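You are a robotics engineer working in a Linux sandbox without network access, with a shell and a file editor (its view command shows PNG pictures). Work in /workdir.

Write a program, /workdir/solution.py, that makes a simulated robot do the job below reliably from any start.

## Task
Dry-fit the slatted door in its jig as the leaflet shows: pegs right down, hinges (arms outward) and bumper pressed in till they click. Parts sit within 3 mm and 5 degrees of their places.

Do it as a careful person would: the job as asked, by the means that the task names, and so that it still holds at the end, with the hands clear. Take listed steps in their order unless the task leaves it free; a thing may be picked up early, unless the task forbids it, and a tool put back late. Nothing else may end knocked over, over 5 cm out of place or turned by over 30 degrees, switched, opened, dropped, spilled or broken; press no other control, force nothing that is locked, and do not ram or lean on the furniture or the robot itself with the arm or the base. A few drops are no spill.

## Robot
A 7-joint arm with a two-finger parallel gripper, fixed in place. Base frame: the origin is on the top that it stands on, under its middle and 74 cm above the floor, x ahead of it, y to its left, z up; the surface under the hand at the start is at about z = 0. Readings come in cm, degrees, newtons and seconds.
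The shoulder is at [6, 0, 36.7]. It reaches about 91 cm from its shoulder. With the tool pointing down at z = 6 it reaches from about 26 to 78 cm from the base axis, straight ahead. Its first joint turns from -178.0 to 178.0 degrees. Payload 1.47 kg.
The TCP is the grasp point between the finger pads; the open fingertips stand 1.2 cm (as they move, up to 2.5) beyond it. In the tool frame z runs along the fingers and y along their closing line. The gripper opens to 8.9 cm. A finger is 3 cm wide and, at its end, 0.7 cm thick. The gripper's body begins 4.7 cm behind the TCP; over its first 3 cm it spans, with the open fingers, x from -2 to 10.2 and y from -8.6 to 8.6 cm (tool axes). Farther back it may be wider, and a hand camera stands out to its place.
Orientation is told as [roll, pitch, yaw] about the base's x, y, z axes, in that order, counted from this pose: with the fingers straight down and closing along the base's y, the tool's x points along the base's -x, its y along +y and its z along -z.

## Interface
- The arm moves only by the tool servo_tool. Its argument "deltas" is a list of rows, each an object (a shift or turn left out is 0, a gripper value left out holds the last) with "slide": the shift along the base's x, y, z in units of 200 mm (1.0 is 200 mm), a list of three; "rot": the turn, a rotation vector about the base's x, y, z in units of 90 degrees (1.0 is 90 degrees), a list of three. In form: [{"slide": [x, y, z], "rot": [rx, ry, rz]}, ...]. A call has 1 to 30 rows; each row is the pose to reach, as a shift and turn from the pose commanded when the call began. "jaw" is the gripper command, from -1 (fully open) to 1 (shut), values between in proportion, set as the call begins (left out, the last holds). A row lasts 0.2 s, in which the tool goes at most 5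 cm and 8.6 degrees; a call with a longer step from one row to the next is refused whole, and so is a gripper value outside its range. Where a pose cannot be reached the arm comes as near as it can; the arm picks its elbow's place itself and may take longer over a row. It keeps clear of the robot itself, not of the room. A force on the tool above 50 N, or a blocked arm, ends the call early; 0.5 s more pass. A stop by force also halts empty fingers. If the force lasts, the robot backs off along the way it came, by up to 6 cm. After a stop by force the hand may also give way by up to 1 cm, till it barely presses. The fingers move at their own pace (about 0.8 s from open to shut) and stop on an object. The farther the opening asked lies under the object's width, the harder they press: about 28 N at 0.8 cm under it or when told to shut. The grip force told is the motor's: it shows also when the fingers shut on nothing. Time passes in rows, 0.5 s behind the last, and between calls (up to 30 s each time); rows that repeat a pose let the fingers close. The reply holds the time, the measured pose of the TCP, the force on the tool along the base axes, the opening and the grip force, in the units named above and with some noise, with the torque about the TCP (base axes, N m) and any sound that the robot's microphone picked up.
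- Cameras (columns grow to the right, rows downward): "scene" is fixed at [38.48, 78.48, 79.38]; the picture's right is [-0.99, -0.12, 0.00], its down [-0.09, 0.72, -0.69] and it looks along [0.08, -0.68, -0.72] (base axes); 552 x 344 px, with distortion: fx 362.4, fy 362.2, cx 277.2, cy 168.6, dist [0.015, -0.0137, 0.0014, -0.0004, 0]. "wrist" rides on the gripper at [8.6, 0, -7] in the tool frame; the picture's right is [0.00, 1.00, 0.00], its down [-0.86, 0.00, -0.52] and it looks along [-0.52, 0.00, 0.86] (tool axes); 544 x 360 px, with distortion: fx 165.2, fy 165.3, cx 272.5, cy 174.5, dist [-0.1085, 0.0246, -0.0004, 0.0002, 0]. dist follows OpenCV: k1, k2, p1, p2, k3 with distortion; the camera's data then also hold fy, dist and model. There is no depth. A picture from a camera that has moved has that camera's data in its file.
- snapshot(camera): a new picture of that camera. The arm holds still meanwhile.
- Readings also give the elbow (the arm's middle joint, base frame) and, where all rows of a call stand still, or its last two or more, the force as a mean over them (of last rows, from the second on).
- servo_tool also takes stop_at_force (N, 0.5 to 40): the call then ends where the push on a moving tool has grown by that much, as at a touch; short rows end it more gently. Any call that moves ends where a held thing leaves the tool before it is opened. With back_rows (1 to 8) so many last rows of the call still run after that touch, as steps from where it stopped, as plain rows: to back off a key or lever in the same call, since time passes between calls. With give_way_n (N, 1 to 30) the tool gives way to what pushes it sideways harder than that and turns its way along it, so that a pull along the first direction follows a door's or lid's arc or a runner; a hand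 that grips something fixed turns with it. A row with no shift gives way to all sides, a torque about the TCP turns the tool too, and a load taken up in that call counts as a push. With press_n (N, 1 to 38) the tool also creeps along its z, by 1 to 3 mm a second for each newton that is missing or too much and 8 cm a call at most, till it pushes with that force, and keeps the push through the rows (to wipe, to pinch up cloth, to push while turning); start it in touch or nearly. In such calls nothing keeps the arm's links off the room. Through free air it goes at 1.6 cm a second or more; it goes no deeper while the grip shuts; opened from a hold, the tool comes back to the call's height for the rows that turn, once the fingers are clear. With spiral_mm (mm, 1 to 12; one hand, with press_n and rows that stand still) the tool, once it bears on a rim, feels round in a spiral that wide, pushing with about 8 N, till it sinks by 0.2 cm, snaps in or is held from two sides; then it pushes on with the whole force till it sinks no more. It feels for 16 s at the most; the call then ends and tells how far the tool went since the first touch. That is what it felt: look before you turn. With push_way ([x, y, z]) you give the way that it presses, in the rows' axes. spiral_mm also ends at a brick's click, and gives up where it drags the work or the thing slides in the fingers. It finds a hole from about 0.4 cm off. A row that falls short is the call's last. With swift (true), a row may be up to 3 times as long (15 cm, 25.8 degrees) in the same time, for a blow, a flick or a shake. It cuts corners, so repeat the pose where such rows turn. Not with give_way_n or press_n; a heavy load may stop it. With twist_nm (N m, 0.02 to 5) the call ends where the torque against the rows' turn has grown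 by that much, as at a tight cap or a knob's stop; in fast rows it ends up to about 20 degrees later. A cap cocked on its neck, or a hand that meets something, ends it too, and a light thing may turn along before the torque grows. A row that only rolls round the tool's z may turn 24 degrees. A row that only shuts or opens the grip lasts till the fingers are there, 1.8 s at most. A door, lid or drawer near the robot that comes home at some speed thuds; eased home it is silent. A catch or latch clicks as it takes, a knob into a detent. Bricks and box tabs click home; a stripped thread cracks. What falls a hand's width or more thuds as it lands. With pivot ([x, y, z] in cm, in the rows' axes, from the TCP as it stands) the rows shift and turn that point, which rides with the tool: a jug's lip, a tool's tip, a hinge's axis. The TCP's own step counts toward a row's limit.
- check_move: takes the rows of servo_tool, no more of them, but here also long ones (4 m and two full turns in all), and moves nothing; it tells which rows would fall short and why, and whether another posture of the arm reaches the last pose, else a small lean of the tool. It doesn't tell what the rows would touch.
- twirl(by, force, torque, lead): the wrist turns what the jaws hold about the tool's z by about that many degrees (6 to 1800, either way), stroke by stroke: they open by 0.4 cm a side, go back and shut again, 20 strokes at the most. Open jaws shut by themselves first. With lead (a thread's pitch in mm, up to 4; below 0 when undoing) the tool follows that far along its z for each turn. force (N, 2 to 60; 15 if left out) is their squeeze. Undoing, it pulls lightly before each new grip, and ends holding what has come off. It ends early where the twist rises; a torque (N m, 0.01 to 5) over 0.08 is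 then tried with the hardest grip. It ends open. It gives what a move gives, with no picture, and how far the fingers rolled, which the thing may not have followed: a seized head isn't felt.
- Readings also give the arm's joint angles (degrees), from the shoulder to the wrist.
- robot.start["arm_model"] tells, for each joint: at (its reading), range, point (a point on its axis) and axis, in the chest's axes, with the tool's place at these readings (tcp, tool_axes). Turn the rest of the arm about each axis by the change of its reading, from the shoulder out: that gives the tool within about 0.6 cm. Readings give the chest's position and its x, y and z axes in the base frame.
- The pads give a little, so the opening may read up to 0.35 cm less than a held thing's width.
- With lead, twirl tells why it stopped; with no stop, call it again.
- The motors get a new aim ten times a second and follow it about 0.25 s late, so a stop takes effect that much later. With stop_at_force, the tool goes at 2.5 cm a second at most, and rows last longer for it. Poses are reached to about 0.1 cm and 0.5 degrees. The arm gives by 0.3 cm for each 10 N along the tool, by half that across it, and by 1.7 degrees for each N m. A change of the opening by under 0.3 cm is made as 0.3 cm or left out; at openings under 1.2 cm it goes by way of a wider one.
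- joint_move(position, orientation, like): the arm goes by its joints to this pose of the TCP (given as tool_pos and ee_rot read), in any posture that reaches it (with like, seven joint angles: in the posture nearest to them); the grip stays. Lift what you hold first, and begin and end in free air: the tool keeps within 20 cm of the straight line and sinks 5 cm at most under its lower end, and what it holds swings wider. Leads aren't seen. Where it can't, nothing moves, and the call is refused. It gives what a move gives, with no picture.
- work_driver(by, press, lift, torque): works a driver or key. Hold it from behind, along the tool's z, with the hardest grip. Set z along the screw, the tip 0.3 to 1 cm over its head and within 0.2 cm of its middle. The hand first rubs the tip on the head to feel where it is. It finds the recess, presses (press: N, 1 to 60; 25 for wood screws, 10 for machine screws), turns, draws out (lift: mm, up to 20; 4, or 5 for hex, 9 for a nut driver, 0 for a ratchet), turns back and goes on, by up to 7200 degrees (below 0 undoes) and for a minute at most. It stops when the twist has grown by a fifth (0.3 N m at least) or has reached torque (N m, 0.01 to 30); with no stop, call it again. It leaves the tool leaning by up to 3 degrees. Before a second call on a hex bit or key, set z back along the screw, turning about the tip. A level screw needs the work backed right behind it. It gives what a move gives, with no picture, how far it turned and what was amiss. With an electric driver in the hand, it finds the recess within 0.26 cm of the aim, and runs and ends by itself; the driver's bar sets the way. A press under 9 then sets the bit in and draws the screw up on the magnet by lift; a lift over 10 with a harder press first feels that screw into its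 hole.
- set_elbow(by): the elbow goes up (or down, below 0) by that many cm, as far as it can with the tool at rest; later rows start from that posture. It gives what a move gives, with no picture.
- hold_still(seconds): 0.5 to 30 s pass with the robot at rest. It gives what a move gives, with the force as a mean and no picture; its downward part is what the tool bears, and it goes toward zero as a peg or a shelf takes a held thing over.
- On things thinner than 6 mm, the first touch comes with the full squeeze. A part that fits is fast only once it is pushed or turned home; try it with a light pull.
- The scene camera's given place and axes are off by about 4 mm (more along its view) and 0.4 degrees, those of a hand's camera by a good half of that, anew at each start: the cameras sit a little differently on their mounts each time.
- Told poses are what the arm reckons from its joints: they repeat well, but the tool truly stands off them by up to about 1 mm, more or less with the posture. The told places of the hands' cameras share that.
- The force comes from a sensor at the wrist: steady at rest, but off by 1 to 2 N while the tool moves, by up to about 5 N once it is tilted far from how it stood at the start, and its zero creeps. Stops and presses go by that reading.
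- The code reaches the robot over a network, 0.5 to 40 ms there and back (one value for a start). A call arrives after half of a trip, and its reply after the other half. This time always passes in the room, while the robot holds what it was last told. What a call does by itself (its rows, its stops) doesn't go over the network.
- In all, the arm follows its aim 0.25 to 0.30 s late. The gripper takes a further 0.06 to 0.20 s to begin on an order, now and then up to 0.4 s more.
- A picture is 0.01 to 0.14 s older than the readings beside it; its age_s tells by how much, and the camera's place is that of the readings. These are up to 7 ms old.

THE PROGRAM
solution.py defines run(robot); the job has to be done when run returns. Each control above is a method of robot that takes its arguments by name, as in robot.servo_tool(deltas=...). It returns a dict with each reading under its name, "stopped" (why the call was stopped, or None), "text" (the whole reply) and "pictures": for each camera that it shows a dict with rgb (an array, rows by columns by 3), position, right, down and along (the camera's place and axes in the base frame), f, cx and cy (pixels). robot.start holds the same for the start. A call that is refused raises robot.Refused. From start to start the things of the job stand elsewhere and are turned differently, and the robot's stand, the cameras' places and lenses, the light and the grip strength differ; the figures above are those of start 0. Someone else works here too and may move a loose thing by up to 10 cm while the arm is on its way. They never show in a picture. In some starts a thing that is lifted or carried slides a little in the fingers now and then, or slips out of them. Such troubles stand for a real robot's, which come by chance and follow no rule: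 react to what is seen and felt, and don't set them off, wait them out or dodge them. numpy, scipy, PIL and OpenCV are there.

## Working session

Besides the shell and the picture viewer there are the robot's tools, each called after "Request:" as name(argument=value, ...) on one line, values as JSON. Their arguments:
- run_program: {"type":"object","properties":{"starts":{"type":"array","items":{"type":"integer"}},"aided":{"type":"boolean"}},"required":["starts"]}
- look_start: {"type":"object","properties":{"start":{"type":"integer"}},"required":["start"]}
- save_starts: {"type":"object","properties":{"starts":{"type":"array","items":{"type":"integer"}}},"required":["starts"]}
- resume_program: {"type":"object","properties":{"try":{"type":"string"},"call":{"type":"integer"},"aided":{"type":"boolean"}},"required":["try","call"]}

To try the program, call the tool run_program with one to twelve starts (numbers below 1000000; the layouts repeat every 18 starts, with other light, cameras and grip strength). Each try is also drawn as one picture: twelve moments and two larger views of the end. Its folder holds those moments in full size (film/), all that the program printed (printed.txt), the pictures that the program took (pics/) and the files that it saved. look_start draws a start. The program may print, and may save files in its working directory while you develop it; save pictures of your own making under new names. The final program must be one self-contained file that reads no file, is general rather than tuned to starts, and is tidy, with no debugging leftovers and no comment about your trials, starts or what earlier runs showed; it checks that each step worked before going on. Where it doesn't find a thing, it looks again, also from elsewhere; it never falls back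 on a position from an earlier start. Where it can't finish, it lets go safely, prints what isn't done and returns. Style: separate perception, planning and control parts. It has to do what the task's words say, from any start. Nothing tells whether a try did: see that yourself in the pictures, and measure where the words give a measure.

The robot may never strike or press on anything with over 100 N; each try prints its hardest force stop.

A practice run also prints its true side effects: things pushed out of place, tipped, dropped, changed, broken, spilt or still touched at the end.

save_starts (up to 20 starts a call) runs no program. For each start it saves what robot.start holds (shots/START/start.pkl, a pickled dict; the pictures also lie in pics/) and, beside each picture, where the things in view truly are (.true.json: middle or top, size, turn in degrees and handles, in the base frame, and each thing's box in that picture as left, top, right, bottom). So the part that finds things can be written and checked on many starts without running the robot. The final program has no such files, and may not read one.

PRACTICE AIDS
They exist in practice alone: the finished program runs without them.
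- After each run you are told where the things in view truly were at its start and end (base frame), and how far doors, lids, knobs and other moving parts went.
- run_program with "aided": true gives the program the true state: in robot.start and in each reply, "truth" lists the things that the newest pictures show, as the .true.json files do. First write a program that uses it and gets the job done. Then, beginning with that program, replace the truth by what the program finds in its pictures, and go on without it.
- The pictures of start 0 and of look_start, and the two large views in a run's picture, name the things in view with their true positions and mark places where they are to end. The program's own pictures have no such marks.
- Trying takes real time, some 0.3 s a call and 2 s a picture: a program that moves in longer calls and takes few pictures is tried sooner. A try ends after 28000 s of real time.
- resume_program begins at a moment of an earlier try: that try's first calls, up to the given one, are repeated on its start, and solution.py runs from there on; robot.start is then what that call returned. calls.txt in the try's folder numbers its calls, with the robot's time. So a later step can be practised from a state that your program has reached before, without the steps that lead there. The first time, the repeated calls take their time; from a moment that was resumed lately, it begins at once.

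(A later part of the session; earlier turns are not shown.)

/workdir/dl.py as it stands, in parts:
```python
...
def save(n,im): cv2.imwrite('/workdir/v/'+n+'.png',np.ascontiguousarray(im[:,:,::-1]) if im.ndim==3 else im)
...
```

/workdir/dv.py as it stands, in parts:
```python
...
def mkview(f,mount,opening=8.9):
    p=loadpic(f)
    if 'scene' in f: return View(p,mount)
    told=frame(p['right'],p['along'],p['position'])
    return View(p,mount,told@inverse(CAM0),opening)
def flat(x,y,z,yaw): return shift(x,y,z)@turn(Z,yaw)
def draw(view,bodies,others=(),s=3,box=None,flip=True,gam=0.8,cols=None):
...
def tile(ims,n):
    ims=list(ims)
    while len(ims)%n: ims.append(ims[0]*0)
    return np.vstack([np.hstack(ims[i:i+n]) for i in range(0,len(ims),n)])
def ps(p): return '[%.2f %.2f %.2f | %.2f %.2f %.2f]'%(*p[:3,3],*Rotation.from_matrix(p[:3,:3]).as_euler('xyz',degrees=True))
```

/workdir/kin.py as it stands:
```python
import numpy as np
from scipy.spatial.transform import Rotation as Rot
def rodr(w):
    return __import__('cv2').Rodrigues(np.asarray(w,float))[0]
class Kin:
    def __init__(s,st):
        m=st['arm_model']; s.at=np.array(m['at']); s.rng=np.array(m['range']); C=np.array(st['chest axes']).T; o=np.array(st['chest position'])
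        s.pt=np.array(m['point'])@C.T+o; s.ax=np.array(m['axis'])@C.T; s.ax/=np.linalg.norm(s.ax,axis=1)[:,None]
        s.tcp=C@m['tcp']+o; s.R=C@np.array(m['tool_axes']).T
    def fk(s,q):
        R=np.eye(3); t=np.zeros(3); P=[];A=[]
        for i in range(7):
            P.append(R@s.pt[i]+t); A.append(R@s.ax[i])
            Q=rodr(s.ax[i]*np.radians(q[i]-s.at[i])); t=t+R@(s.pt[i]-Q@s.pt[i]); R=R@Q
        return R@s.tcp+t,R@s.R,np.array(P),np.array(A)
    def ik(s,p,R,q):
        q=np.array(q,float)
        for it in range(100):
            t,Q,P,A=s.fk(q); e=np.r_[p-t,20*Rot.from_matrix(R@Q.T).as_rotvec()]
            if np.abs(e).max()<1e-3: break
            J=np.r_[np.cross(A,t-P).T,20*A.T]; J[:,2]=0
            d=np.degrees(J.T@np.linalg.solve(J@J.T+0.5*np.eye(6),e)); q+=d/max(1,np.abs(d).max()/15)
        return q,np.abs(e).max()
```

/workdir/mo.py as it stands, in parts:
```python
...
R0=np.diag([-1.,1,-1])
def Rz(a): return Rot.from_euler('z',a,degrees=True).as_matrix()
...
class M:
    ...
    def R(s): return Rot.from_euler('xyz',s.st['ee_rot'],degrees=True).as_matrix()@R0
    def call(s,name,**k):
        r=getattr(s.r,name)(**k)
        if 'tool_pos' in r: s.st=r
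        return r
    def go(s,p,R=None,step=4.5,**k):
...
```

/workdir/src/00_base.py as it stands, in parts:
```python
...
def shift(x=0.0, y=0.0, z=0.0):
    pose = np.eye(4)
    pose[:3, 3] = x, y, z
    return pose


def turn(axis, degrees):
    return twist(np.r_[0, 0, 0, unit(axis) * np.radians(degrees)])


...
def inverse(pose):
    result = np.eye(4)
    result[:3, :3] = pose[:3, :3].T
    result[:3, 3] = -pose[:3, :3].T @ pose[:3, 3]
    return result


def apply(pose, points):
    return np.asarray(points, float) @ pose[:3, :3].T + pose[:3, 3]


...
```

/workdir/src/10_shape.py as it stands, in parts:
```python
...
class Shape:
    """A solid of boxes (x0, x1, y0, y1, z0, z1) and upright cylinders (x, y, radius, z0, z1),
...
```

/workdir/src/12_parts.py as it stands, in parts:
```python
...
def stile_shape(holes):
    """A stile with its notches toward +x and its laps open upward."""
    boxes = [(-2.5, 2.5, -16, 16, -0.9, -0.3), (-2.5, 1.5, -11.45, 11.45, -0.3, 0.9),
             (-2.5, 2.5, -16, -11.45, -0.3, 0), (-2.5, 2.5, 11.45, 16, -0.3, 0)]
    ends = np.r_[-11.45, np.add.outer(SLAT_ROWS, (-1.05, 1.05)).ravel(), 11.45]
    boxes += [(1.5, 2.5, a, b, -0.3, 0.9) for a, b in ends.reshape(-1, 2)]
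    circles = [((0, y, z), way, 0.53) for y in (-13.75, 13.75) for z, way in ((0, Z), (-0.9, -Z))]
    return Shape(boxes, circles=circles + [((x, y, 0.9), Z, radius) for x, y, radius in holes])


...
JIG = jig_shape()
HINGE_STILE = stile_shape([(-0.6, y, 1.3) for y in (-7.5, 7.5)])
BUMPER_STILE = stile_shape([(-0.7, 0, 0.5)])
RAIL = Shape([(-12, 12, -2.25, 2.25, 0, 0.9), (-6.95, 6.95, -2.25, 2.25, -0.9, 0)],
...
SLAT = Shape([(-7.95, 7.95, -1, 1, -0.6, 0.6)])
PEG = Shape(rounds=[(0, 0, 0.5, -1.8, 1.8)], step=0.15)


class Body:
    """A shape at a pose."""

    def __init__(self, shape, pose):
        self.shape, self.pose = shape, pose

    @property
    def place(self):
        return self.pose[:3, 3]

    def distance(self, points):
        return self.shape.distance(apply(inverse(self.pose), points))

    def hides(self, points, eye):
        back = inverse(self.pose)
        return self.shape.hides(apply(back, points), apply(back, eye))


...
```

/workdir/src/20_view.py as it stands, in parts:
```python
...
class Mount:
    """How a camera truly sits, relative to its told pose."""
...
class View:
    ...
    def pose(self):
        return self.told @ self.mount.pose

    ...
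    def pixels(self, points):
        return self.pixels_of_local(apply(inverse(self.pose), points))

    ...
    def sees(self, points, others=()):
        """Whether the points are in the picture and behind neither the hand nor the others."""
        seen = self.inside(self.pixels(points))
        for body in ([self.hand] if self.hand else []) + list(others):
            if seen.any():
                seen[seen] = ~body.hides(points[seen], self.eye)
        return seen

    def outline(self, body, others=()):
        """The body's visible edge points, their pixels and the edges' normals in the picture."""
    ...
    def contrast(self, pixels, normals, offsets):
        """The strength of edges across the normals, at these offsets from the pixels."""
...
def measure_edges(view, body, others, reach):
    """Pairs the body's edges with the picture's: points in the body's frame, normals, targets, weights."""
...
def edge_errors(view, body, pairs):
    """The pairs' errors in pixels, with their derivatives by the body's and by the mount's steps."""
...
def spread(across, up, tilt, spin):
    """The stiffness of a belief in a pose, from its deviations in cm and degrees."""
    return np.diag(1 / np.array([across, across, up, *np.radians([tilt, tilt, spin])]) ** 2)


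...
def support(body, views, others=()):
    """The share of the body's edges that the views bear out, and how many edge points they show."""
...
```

View /workdir/v/a.png

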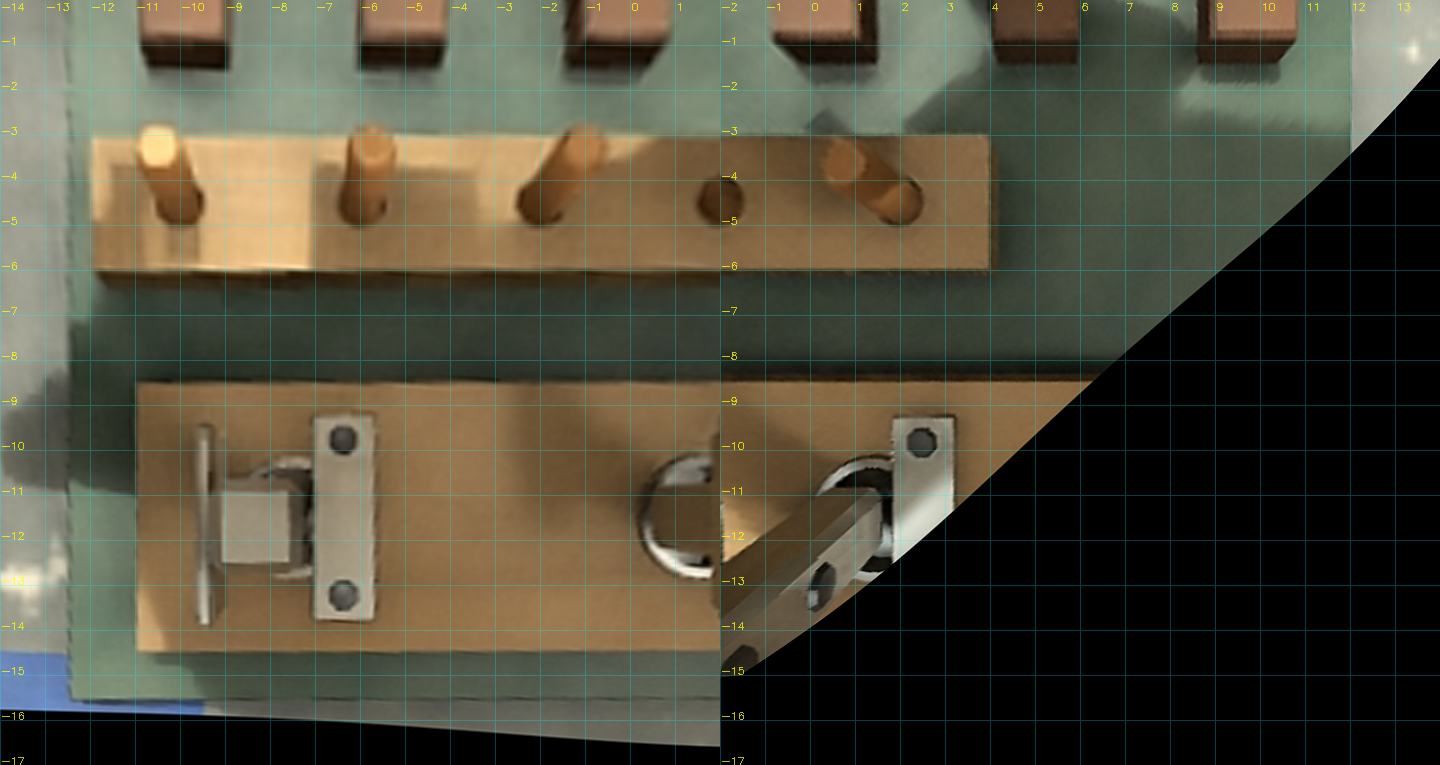

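View /workdir/v/b.png

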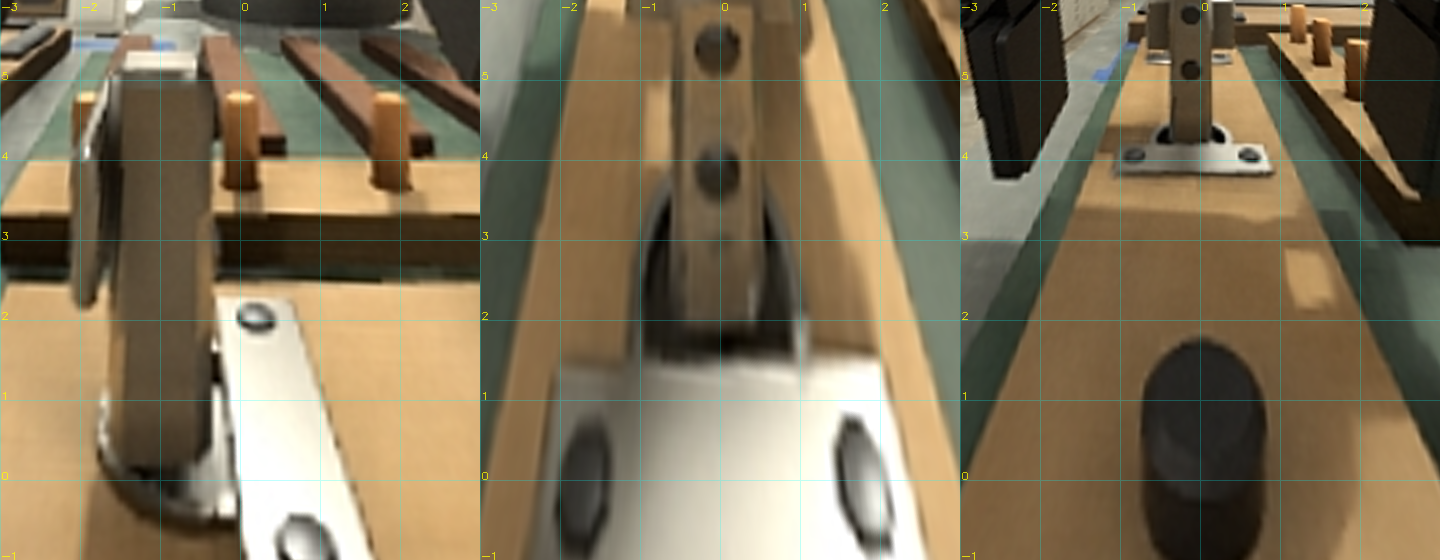

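```bash
cd /workdir; python3 - <<'E'
s=open('src/12_parts.py').read()
s=s.replace("[(-0.6, y, 1.3) for y in (-7.5, 7.5)]","[(-0.7, y, 1.32) for y in (-7.8, 7.8)]").replace("[(-0.7, 0, 0.5)]","[(-0.6, 0, 0.52)]").replace("way, 0.53)","way, 0.51)")
s=s.replace("""

class Body:""","""HINGE = Shape([(0.45, 1.85, -2.3, 2.3, 0, 0.2), (-1.1, 0.2, -0.62, 0.62, 0.1, 5.1), (-1.45, -1.25, -1.7, 1.7, 3.1, 4.7)],
              [(0, 0, 1.3, -1.0, 0.1)],
              [((1.15, y, 0.22), Z, 0.3) for y in (-1.75, 1.75)] + [((0.22, 0, z), X, 0.3) for z in (2.7, 4.4)],
              step=0.15)
BUMPER = Shape(rounds=[(0, 0, 0.8, 0, 1.1), (0, 0, 0.5, -0.9, 0)], step=0.12)
SLAT_BOARD = Shape([(-13, 13, -16, 16, 0, 1.2), (-12, 4, -6, -3, 1.2, 2.5), (-11, 12, -14.5, -8.5, 1.2, 2.5)],
                   step=0.4, floor=0.1)


class Body:""")
open('src/12_parts.py','w').write(s)
E
cat >> dv.py <<'E'
def offs(items,sym=(1,),nmin=25):
    G={}
    for b,Vs,B in items:
      for v in Vs:
        pr=measure_edges(v,b,B,3)
        if pr is None: continue
        e,J,_=edge_errors(v,b,pr); J=J[:,:3]@b.pose[:3,:3]
        d,idx=cKDTree(b.shape.points).query(pr[0])
        for dd,i,ee,j,w in zip(d,idx,e,J,pr[3]):
            a=b.shape.along[i]; p=b.shape.points[i]
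            if w<0.3 or dd>1e-6 or np.abs(a).max()<0.9999 or abs(b.shape.out[i]).max()>0.99: continue
            ax=np.abs(a).argmax(); o=[k for k in range(3) if k!=ax]
            sg=np.array([np.sign(p[k]) if k in sym else 1 for k in o])
            G.setdefault(('xyz'[ax],)+tuple(np.round(p[o]*sg,2)),[]).append(np.r_[j[o]*sg,ee])
    for k in sorted(G):
        A=np.array(G[k])
        if len(A)<nmin: continue
        w=np.ones(len(A))
        for _ in range(8):
            x=np.linalg.solve((A[:,:2].T*w)@A[:,:2]+np.eye(2)*50,(A[:,:2].T*w)@A[:,2]); r=A[:,2]-A[:,:2]@x; w=1/(1+(r/.7)**2)
        print('  %s(%.2f,%.2f)->(%.2f,%.2f) n%d'%(k[0],*k[1:],*(np.array(k[1:])+x),len(A)),end='')
    print()
E
cat > t4.py <<'E'
from dv import *
M=Mount(); V=[mkview(f,M) for f in sorted(glob.glob('runs/005_start1/pics/*wrist.png'))[1:]]
M.pose,ps_=pickle.load(open('v/cal1.pkl','rb'))
SB=Body(SLAT_BOARD,flat(31.6,26,0,138.2)); fit([SB],V,spread(.5,.2,.3,2)); print(ps(SB.pose)); offs([(SB,V,[])],sym=())
H=[Body(HINGE,SB.pose@shift(x,-11.5,2.5)) for x in (-7.5,1.5)]; U=Body(BUMPER,SB.pose@shift(9,-11.5,2.5)); PG=[Body(PEG,SB.pose@shift(x,-4.5,3)) for x in (-10,-6,-2,2)]
fit(H+[U]+PG,V[:10],spread(.3,.1,1,3),(4,3,2),others=[SB])
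for h in H+[U]+PG: print(ps(inverse(SB.pose)@h.pose))
M2=Mount(); V2=[mkview(f,M2) for f in sorted(glob.glob('runs/005_start15/pics/*wrist.png'))[1:]]
J2=Body(JIG,flat(48.8,7.8,0,135)); S2=Body(SLAT_BOARD,J2.pose@shift(30,0,0)); fit([J2,S2],V2,spread(.2,.1,.2,1),(8,6,4,3,2,2),mount=M2); print(ps(M2.pose))
L=[]
for c,roll,tilt in (((21.1,-17.8,1.6),0,87),((32,-17.7,2.0),-25,78)):
    best=None
    for r in (roll,-roll):
      for dy in (-6,0,6):
        b=Body(HINGE,J2.pose@shift(*c)@turn(Z,dy)@turn(Y,-tilt)@turn(Z,r)@shift(-.2,0,-2.05)); fit([b],V2,spread(.5,.3,10,10),(8,6,4,3,2),others=[S2]); s=support(b,V2)[0]
        if best is None or s>best[0]: best=(s,b)
    print(best[0],ps(inverse(J2.pose)@best[1].pose)); L.append(best[1])
offs([(h,V[:10],H+[SB]) for h in H]+[(h,V2,[S2]) for h in L])
save('a',tile([draw(V[i],H+[U]+PG,[SB],s=4,box=(b.place+2*Z*(b is not U),r)) for i,b,r in ((4,H[1],60),(5,H[0],60),(7,U,60))]+[draw(V2[i],L,[S2],s=4,box=(apply(b.pose,(0,0,2)),60)) for i,b in ((4,L[0]),(10,L[0]),(7,L[1]))],3))
E
python3 t4.py
```

```text
[31.58 25.98 -0.02 | -0.05 0.07 138.27]
  x(-16.00,1.20)->(-16.00,1.18) n675  x(-14.50,1.20)->(-14.47,1.26) n181  x(-14.50,2.50)->(-14.48,2.51) n525  x(-8.50,2.50)->(-8.52,2.50) n569  x(-6.00,1.20)->(-5.99,1.17) n356  x(-6.00,2.50)->(-6.01,2.51) n388  x(-3.00,1.20)->(-3.03,1.17) n86  x(-3.00,2.50)->(-3.00,2.52) n485  x(16.00,1.20)->(15.95,1.22) n624  y(-13.00,1.20)->(-12.97,1.23) n1190  y(-12.00,1.20)->(-12.02,1.21) n34  y(-12.00,2.50)->(-12.02,2.48) n76  y(-11.00,1.20)->(-11.00,1.21) n108  y(-11.00,2.50)->(-11.01,2.48) n178  y(4.00,1.20)->(3.97,1.22) n28  y(4.00,2.50)->(3.98,2.53) n68  y(12.00,1.20)->(11.95,1.19) n30  y(12.00,2.50)->(11.96,2.52) n116  y(13.00,1.20)->(12.97,1.21) n656  z(-12.00,-6.00)->(-12.01,-6.00) n32  z(-11.00,-14.50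)->(-10.99,-14.51) n31  z(-11.00,-8.50)->(-10.94,-8.50) n27  z(4.00,-6.00)->(3.95,-6.03) n26
[-7.54 -11.50 2.44 | -0.75 0.77 0.03]
[1.47 -11.53 2.46 | -0.87 0.79 0.84]
[9.01 -11.50 2.34 | -0.05 -0.35 0.12]
[-10.00 -4.52 2.95 | -0.02 -0.08 -0.00]
[-5.99 -4.50 2.97 | -0.03 -0.29 0.01]
[-1.98 -4.49 3.00 | -0.19 -0.14 0.01]
[2.00 -4.49 2.98 | -0.17 -0.01 0.00]
[0.25 0.04 -0.06 | 0.12 0.34 -0.43]
0.475134010714022 [23.26 -17.98 1.29 | 3.03 -88.64 -5.68]
0.4709267973573682 [34.06 -17.51 1.43 | 70.03 -60.29 -72.58]
  x(0.62,0.10)->(0.67,0.16) n196  x(0.62,5.10)->(0.58,5.06) n377  x(1.70,4.70)->(1.66,4.70) n28  x(2.30,0.00)->(2.28,0.09) n114  x(2.30,0.20)->(2.29,0.19) n332  y(-1.45,3.10)->(-1.44,2.89) n83  y(-1.45,4.70)->(-1.43,4.61) n138  y(-1.25,3.10)->(-1.20,3.09) n59  y(-1.25,4.70)->(-1.26,4.64) n198  y(-1.10,5.10)->(-1.04,5.07) n104  y(0.20,0.10)->(0.19,0.10) n55  y(0.20,5.10)->(0.23,5.05) n216  y(0.45,0.00)->(0.57,0.04) n70  y(0.45,0.20)->(0.50,0.21) n470  y(1.85,0.00)->(1.82,0.04) n219  y(1.85,0.20)->(1.84,0.18) n562  z(-1.45,1.70)->(-1.44,1.62) n177  z(-1.25,1.70)->(-1.25,1.63) n402  z(-1.10,0.62)->(-1.06,0.63) n834  z(0.20,0.62)->(0.18,0.63) n1696  z(1.85,2.30)->(1.83,2.30) n47
```

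View /workdir/v/a.png

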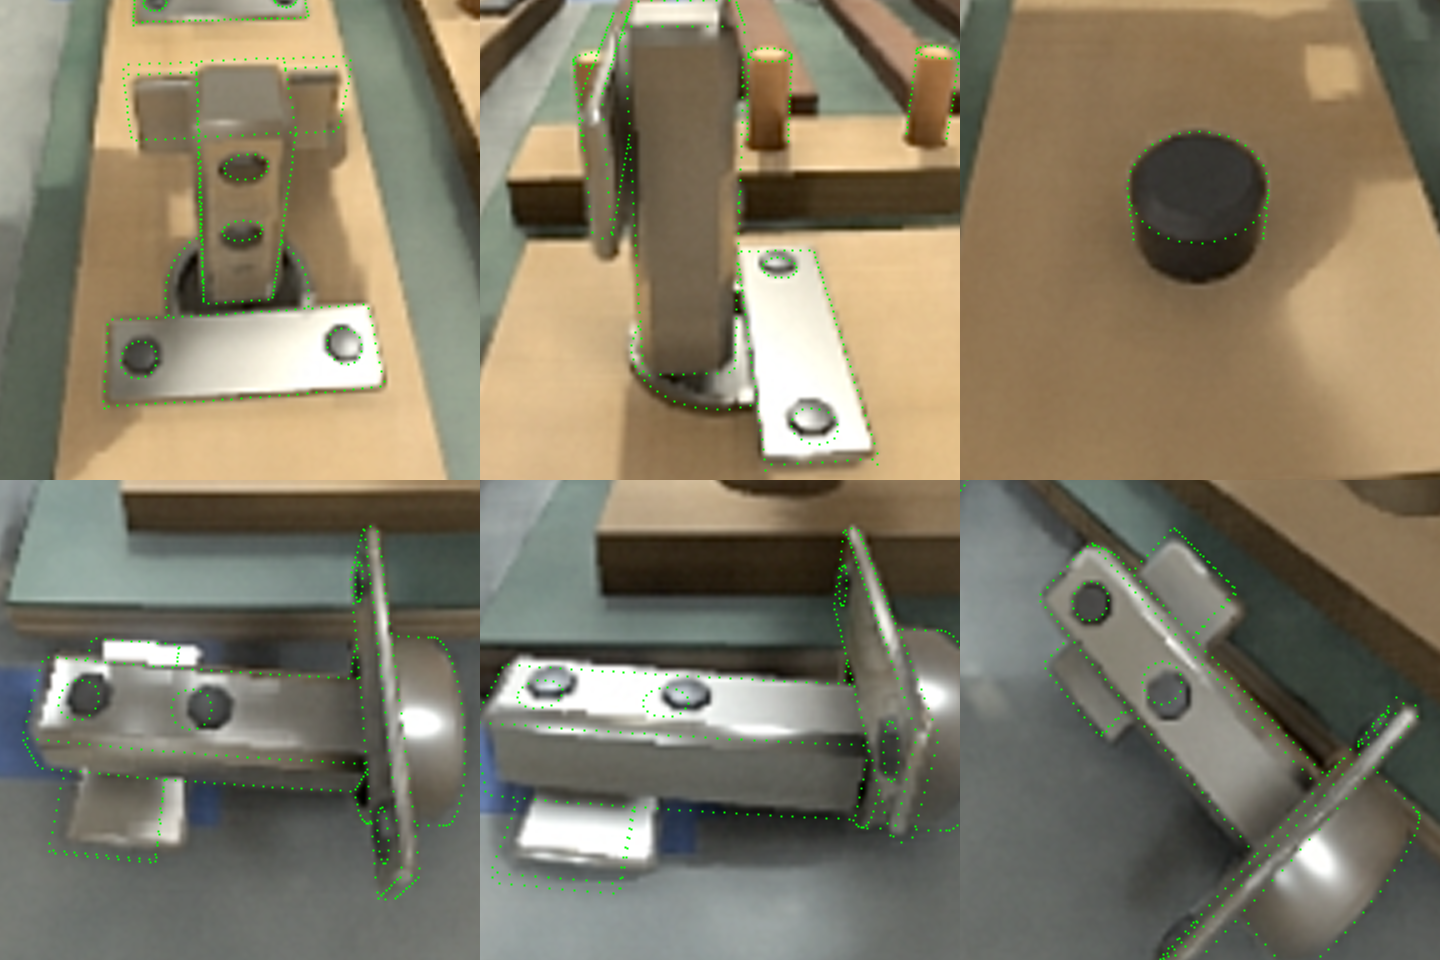

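```bash
cd /workdir; cat > t5.py <<'E'
exec(open('t4.py').read().split("offs([(h,V[:10]")[0].replace("offs([(SB,V,[])],sym=())","").replace("print(","(").replace("(8,6,4,3,2),others","(8,4,2),others"))
def hinge(p):
    return Shape([(p['f0'],p['f1'],-p['fy'],p['fy'],p['fz0'],p['fz']),(p['p0'],p['p1'],-p['py'],p['py'],0.1,p['pz']),(p['l0'],p['l1'],-p['ly'],p['ly'],p['lz0'],p['lz1'])],
      [(0,0,p['r'],p['cz'],p['ct']),(0,0,p['r2'],p['cz2'],p['cz'])],[((p['sx'],y*p['sy'],p['fz']+.02),Z,p['sr']) for y in (-1,1)]+[((p['p1']+p['sh'],0,z),X,p['sr2']) for z in (p['s0'],p['s1'])],step=.15)
p=dict(f0=.48,f1=1.84,fy=2.29,fz0=0.02,fz=.2,p0=-1.08,p1=.2,py=.62,pz=5.05,l0=-1.44,l1=-1.25,ly=1.5,lz0=2.8,lz1=4.4,r=1.27,cz=-.6,ct=.1,r2=1.05,cz2=-.95,sx=1.15,sy=1.75,sr=.28,sr2=.3,s0=2.6,s1=4.3,sh=.04)
items=[(h,V[:10]) for h in H]+[(h,V2[:14]) for h in L]
items=[(b,[v for v in vs if np.linalg.norm(v.eye-b.place)<16]) for b,vs in items]
def sc(sh):
    t=n=0
    for b,vs in items:
        b.shape=sh
        for v in vs:
            _,px,nr=v.outline(b)
            if len(px)>3: c=v.contrast(px,nr,np.zeros(1)); t+=np.sqrt(c).sum(); n+=len(px)
    return t/n
for it,st in enumerate((.08,.04,.02)):
    sh=hinge(p)
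    for b,vs in items: b.shape=sh; fit([b],vs,spread(.3,.2,5,5) if b in L else spread(.03,.01,.2,2),(4,3,2))
    cur=sc(sh)
    for k in p:
        for d in (st,-st):
            for _ in range(3):
                q=dict(p); q[k]+=d; s=sc(hinge(q))
                if s>cur+2e-4: cur,p=s,q
                else: break
print({k:round(v,2) for k,v in p.items()},cur); sc(hinge(p))
for b in H: print(ps(inverse(SB.pose)@b.pose))
for b in L: print(ps(inverse(J2.pose)@b.pose))
save('a',tile([draw(V2[i],L,[S2],s=4,box=(apply(b.pose,(0,0,2)),60)) for i,b in ((4,L[0]),(10,L[0]),(7,L[1]))],3))
U.pose=SB.pose@shift(9,-11.5,2.5); items=[(U,V[7:10]+V[4:5])]
print(max((sc(Shape(rounds=[(0,0,r,z0,z1)],step=.1)),r,z0,z1) for r in np.arange(.74,.85,.02) for z0 in np.arange(-.1,.2,.04) for z1 in np.arange(.8,1.2,.04)))
items=[(g,V[:10]) for g in PG]
print(max((sc(Shape(rounds=[(0,0,r,-.4,z1)],step=.1)),r,z1) for r in np.arange(.44,.54,.01) for z1 in np.arange(1.6,1.9,.04)))
E
python3 t5.py
```

```text
{'f0': 0.48, 'f1': 1.82, 'fy': 2.25, 'fz0': 0.06, 'fz': 0.22, 'p0': -1.08, 'p1': 0.14, 'py': 0.62, 'pz': 5.03, 'l0': -1.44, 'l1': -1.17, 'ly': 1.56, 'lz0': 2.76, 'lz1': 4.44, 'r': 1.13, 'cz': -0.36, 'ct': 0.2, 'r2': 1.13, 'cz2': -0.95, 'sx': 1.11, 'sy': 1.71, 'sr': 0.32, 'sr2': 0.34, 's0': 2.48, 's1': 4.26, 'sh': 0.16} 0.296234965131952
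[-7.52 -11.48 2.45 | -0.63 0.66 -0.47]
[1.47 -11.53 2.47 | -0.73 0.50 1.76]
[23.27 -17.99 1.32 | 3.20 -87.89 -5.90]
[34.04 -17.52 1.45 | 66.30 -60.51 -69.44]
(np.float64(0.4251633836006509), np.float64(0.76), np.float64(0.06), np.float64(0.9600000000000002))
(np.float64(0.372811540442254), np.float64(0.45), np.float64(1.8000000000000003))
```

View /workdir/v/a.png

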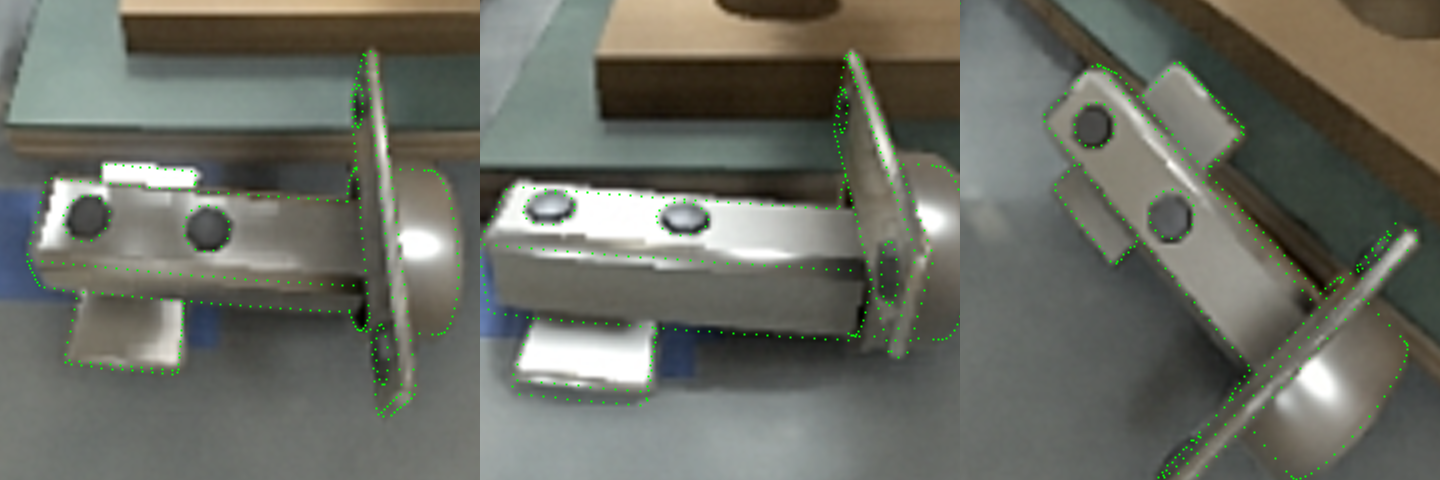

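```bash
cd /workdir; python3 - <<'E'
import re
s=open('src/12_parts.py').read()
a=s.index('HINGE = Shape'); b=s.index('SLAT_BOARD =')
s=s[:a]+'''HINGE = Shape([(0.48, 1.83, -2.28, 2.28, 0.02, 0.2), (-1.05, 0.18, -0.62, 0.62, 0.1, 5.03),
               (-1.42, -1.2, -1.54, 1.54, 2.78, 4.42)], [(0, 0, 1.2, -0.95, 0.12)],
              [((1.13, y, 0.24), Z, 0.31) for y in (-1.73, 1.73)] + [((0.28, 0, z), X, 0.33) for z in (2.48, 4.26)],
              step=0.15)
BUMPER = Shape(rounds=[(0, 0, 0.78, 0.02, 0.98), (0, 0, 0.47, -0.9, 0.02)], step=0.12)
'''+s[b:]
s=s.replace("(0, 0, 0.5, -1.8, 1.8)","(0, 0, 0.47, -1.8, 1.8)")
open('src/12_parts.py','w').write(s)
E
cat > solution.py <<'E'
import sys; sys.path.insert(0,'/workdir')
from mo import *
from kin import *
def run(robot):
    m=M(robot); k=Kin(robot.start); out=open('log.txt','w')
    C={}
    def sh(t):
        e=(m.p-C['p'])*10; w=Rot.from_matrix(m.R@C['R'].T).as_rotvec(degrees=True)
        print(t,np.round(e,1),np.round(w,1),end=' |',file=out)
    def jm(p,yaw):
        az=np.degrees(np.arctan2(p[1],p[0]-6)); q,e=k.ik(np.array(p),Rz(yaw)@R0,[az,10,0,120,0,50,(az-yaw)%360-180])
        m.jm(p,Rz(yaw)@R0,like=list(q)); C['p']=np.array(p,float); C['R']=Rz(yaw)@R0; sh('\njm')
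    def mv(rows,t='',**kw):
        rows=np.array(rows,float)
        m.call('servo_tool',deltas=[{'slide':list(r[:3]/20),'rot':list(r[3:]/90)} for r in rows],**kw)
        C['p']=C['p']+rows[-1][:3]; C['R']=Rot.from_rotvec(rows[-1][3:],degrees=True).as_matrix()@C['R']; sh(t)
    m.go([*m.p[:2],38]); jm([45,10,36],-135); jm([56,4,12],-135)
    print('\nzero',file=out)
    for i in range(3): mv([[0]*6])
    print('\ndown 1mm',file=out)
    for i in range(8): mv([[0,0,-.1,0,0,0]])
    print('\nx .3mm',file=out)
    for i in range(8): mv([[.03,0,0,0,0,0]])
    print('\nback and forth 1cm',file=out)
    for i in range(8): mv([[0,0,(-1)**i,0,0,0]])
    print('\nup-down same call',file=out)
    for i in range(6): mv([[0,0,z,0,0,0] for z in (1,1,.6,.3,.1,0,0)])
    print('\nyaw .1',file=out)
    for i in range(8): mv([[0,0,0,0,0,.1]])
    print('\nslow down w/ stop',file=out)
    for i in range(6): mv([[0,0,-.1*j,0,0,0] for j in range(1,6)],stop_at_force=5)
    print('\nhalf corrections',file=out)
    want=(C['p'].copy(),C['R'].copy())
    for i in range(8):
        d=np.r_[want[0]-m.p,Rot.from_matrix(want[1]@m.R.T).as_rotvec(degrees=True)]*.5
        out2=out; out=open(os.devnull,'w'); mv([d]); out=out2
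        print(np.round((m.p-want[0])*10,1),np.round(Rot.from_matrix(m.R@want[1].T).as_rotvec(degrees=True),1),end=' |',file=out)
E
```

```text
(no output)
```

Request:
run_program(starts=[5])

```text
start 5: the program ran to its end; ended at 59 s after 58 calls; force stops 0; side effects: none; picture: runs/007_start5/film.png
truly, at the start (base frame, cm): door jig middle [30.0, -24.0, 1.4], turned 90.0 degrees; hinge stile middle [27.9, -52.4, 2.1], turned 89.0 degrees; bumper stile middle [28.0, -44.4, 2.1], turned 89.0 degrees; half-lap rail middle [25.7, -60.2, 2.1], turned 179.0 degrees; half-lap rail middle [26.7, -68.1, 2.1], turned -10.0 degrees; walnut slat middle [22.8, -4.0, 1.8], turned 180.0 degrees; walnut slat middle [22.8, 1.0, 1.8], turned 180.0 degrees; walnut slat middle [22.8, 6.0, 1.8], turned 180.0 degrees; walnut slat middle [22.8, 11.0, 1.8], turned 180.0 degrees; walnut slat middle [22.8, 16.0, 1.8], turned 180.0 degrees; corner peg middle [34.5, -4.0, 3.0], turned 90.0 degrees; press-in hinge middle [48.4, -4.9, 2.2], turned 0.0 degrees; press-in hinge middle [41.5, 7.7, 4.5], turned 90.0 degrees; push-in bumper middle [46.0, 15.8, 2.0], turned 96.0 degrees; slat parts board middle [30.0, 6.0, 1.3], turned 90.0 degrees
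truly, at the end (base frame, cm): door jig middle [30.0, -24.0, 1.4], turned 90.0 degrees; hinge stile middle [27.9, -52.4, 2.1], turned 89.0 degrees; bumper stile middle [28.0, -44.4, 2.1], turned 89.0 degrees; half-lap rail middle [25.7, -60.2, 2.1], turned 179.0 degrees; half-lap rail middle [26.7, -68.1, 2.1], turned -10.0 degrees; walnut slat middle [22.8, -4.0, 1.8], turned 180.0 degrees; walnut slat middle [22.8, 1.0, 1.8], turned 180.0 degrees; walnut slat middle [22.8, 6.0, 1.8], turned 180.0 degrees; walnut slat middle [22.8, 11.0, 1.8], turned 180.0 degrees; walnut slat middle [22.8, 16.0, 1.8], turned 180.0 degrees; corner peg middle [34.5, 8.0, 3.0], turned 90.0 degrees; press-in hinge middle [48.4, -4.9, 2.2], turned 0.0 degrees; press-in hinge middle [41.5, 7.7, 4.5], turned 90.0 degrees; push-in bumper middle [46.0, 15.8, 2.0], turned 96.0 degrees; slat parts board middle [30.0, 6.0, 1.3], turned 90.0 degrees
```

```bash
cd /workdir; d=$(ls -d runs/* | tail -1); cat $d/log.txt | sed 's/  */ /g; s/\[ /[/g; s/ \]/]/g; s/0\././g'
```

```text
jm [. . -.2] [-.1 .2 -.] |
jm [.2 -.2 -.2] [-. .3 .1] |
zero
 [. . -.1] [-.1 .2 .2] | [.1 . -.1] [-. .1 .2] | [.1 . -.1] [-. .1 .2] |
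down 1mm
 [-.1 -.2 -.3] [-.1 .2 .2] | [-.2 -.2 -.4] [-.1 .2 .2] | [-.1 -.1 -.2] [-.1 .2 .2] | [. -.1 -.4] [-.1 .2 .2] | [. . -.5] [-.1 .2 .2] | [. . -.4] [-.1 .2 .2] | [-.1 -.3 -.5] [-.1 .2 .2] | [. . -.5] [-.1 .2 .2] |
x .3mm
 [-.2 . -.3] [-. .1 .2] | [-.2 . -.3] [-. .1 .1] | [-.1 .3 -.4] [-.1 .2 .2] | [-.4 .3 -.3] [-. .1 .2] | [-.7 .3 -.3] [-. .1 .2] | [.4 -.3 -.4] [-.1 .2 .1] | [.1 -.2 -.4] [-.1 .2 .2] | [-.2 -.2 -.3] [-. .1 .2] |
back and forth 1cm
 [.2 . -.4] [-. .1 .2] | [.1 -.2 .1] [-.1 .2 .2] | [-.6 -.5 -.4] [-. .1 .2] | [.1 -.1 .5] [-. .1 .2] | [.1 .1 -.1] [-. .1 .2] | [-.1 .3 -.6] [-.1 .2 .2] | [-.5 .1 -.3] [-. .1 .2] | [-.1 . -.] [-.1 .2 .2] |
up-down same call
 [-.2 -.1 -.3] [-.1 .2 .2] | [-.1 . -.2] [-.1 .2 .2] | [.1 -.1 .1] [-.1 .2 .2] | [-.2 -.1 .3] [-.1 .2 .2] | [-.2 -.2 -.] [-.1 .2 .2] | [-.2 -.2 -.3] [-.1 .2 .2] |
yaw .1
 [-.1 -.2 -.1] [-. .1 .1] | [-.2 -.2 -.1] [-.1 .2 -.] | [-.1 -.2 -.1] [-.1 .2 -.1] | [-.1 -.2 -.1] [-.1 .2 -.2] | [-.1 -.3 -.1] [-.1 .2 .1] | [-.1 -.2 -.1] [-.1 .2 .1] | [-.1 -.2 -.1] [-.1 .2 -.] | [-.1 -.2 -.1] [-.1 .2 -.1] |
slow down w/ stop
 [.3 . -.1] [-.1 .2 -.1] | [.2 -.1 .4] [-.1 .2 -.1] | [-.1 . -.] [-.1 .2 -.1] | [.2 -.1 .3] [-. .1 -.1] | [-.1 . .2] [-.1 .2 -.1] | [.1 . -.] [-. .1 -.1] |
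half corrections
[-. . .1] [-.1 .2 -.1] |[.1 -.1 .1] [.1 -.4 -.1] |[-.2 -.1 -.1] [. . .2] |[-.2 -.2 -.] [. . .1] |[-.2 -.2 -.] [. . .1] |[-.2 -.2 -.] [. . .1] |[.8 .2 .1] [. . .1] |[-.1 -.3 -.] [.1 -.1 .1] |
```

```bash
cd /workdir; cat > t6.py <<'E'
from dv import *
np.set_printoptions(precision=2,suppress=True,linewidth=200)
def g(x0,x1,y0,y1,z): return np.array([(x,y,z) for x in np.linspace(x0,x1,6) for y in np.linspace(y0,y1,6)])
for cam in ('scene','wrist'):
  S={}
  for i in range(18):
    T=json.load(open(f'shots/{i}/pics/000_scene.true.json'))['things']
    v=mkview(f'shots/{i}/pics/000_{cam}.png',Mount())
    def P(n,k=0): t=[x for x in T if x['name']==n][k]; return flat(*t['centre'],t['yaw'])
    J=P('door jig')@shift(z=-1.4); fit([Body(JIG,J)],[v],spread(.01,.01,.01,.01),mount=v.mount)
    R={'pad':apply(J,g(-5,5,-10,10,2.6)),'table':apply(J,g(-12,12,-20.5,-20.2,0)),'mdf':apply(J,g(8,11,-12,12,2)),'red':apply(J,np.r_[g(-13,-12.7,10,14,2.7),g(-13,-12.7,-14,-10,2.7)]),'fence':apply(J,np.r_[g(12.7,13,10,14,2.7),g(12.7,13,-14,-10,2.7)]),
     'oak':apply(P('half-lap rail'),g(-8,8,-1,1,.9)),'walnut':apply(P('walnut slat',2),g(-6,6,-.3,.3,.6)),'green':apply(P('walnut slat',4),g(-14,-10,-1,1,-.6)),'block':apply(J,g(34.5,37,-13,-10,2.5))}
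    for k,p in R.items():
        ok=v.sees(p)
        if ok.sum()<10: continue
        c=cv2.remap(v.smooth,v.pixels(p[ok])[None].astype(np.float32),None,1)[0]+4
        S.setdefault(k,{})[i]=np.median(np.c_[np.log(c[:,0]/c[:,1]),np.log(c[:,2]/c[:,1]),np.log(c.mean(1))],0)
  print(cam)
  for k,d in S.items():
    A=np.array(list(d.values())); D=np.array([d[i]-S['pad'][i] for i in d if i in S['pad']])
    print('%7s'%k,len(A),np.median(A,0),A.std(0),' rel',np.median(D,0),np.median(np.abs(D-np.median(D,0)),0)*1.5)
E
python3 t6.py
```

```text
scene
    pad 18 [ 0.02 -0.06  4.85] [0.05 0.04 0.25]  rel [0. 0. 0.] [0. 0. 0.]
  table 18 [-0.01 -0.08  4.86] [0.04 0.03 0.25]  rel [-0.03 -0.01  0.02] [0.   0.01 0.07]
    mdf 18 [ 0.19 -0.28  4.94] [0.05 0.05 0.25]  rel [ 0.15 -0.21  0.12] [0.01 0.01 0.04]
    red 18 [ 0.61 -0.14  4.88] [0.08 0.05 0.14]  rel [ 0.57 -0.07  0.07] [0.03 0.03 0.23]
  fence 18 [ 0.02 -0.07  4.76] [0.04 0.04 0.21]  rel [ 0.    0.   -0.06] [0.02 0.02 0.14]
    oak 18 [ 0.16 -0.3   5.16] [0.04 0.05 0.16]  rel [ 0.14 -0.25  0.33] [0.01 0.01 0.08]
 walnut 18 [ 0.25 -0.23  4.44] [0.05 0.05 0.31]  rel [ 0.22 -0.16 -0.24] [0.03 0.05 0.63]
  green 18 [-0.11 -0.17  4.59] [0.06 0.06 0.29]  rel [-0.14 -0.1  -0.1 ] [0.02 0.05 0.46]
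  block 18 [ 0.21 -0.34  4.78] [0.04 0.06 0.26]  rel [ 0.18 -0.28  0.03] [0.04 0.08 0.55]
wrist
    pad 18 [ 0.03 -0.07  4.88] [0.04 0.04 0.26]  rel [0. 0. 0.] [0. 0. 0.]
  table 18 [ 0.05 -0.09  4.87] [0.06 0.04 0.19]  rel [-0.01 -0.02  0.03] [0.03 0.02 0.08]
    mdf 18 [ 0.19 -0.28  4.99] [0.05 0.04 0.25]  rel [ 0.16 -0.22  0.13] [0.01 0.01 0.05]
    red 18 [ 0.65 -0.14  4.9 ] [0.08 0.03 0.19]  rel [ 0.63 -0.07  0.06] [0.08 0.03 0.25]
  fence 18 [ 0.04 -0.06  4.81] [0.05 0.04 0.21]  rel [-0.01  0.02 -0.07] [0.01 0.02 0.1 ]
    oak 16 [ 0.15 -0.3   5.21] [0.05 0.04 0.2 ]  rel [ 0.13 -0.24  0.34] [0.01 0.02 0.1 ]
 walnut 16 [ 0.28 -0.24  4.58] [0.05 0.04 0.25]  rel [ 0.25 -0.16 -0.26] [0.03 0.03 0.58]
  green 15 [-0.11 -0.15  4.65] [0.04 0.04 0.24]  rel [-0.14 -0.08 -0.17] [0.02 0.03 0.49]
  block 15 [ 0.22 -0.36  4.91] [0.05 0.04 0.28]  rel [ 0.19 -0.3   0.13] [0.07 0.04 0.7 ]
```

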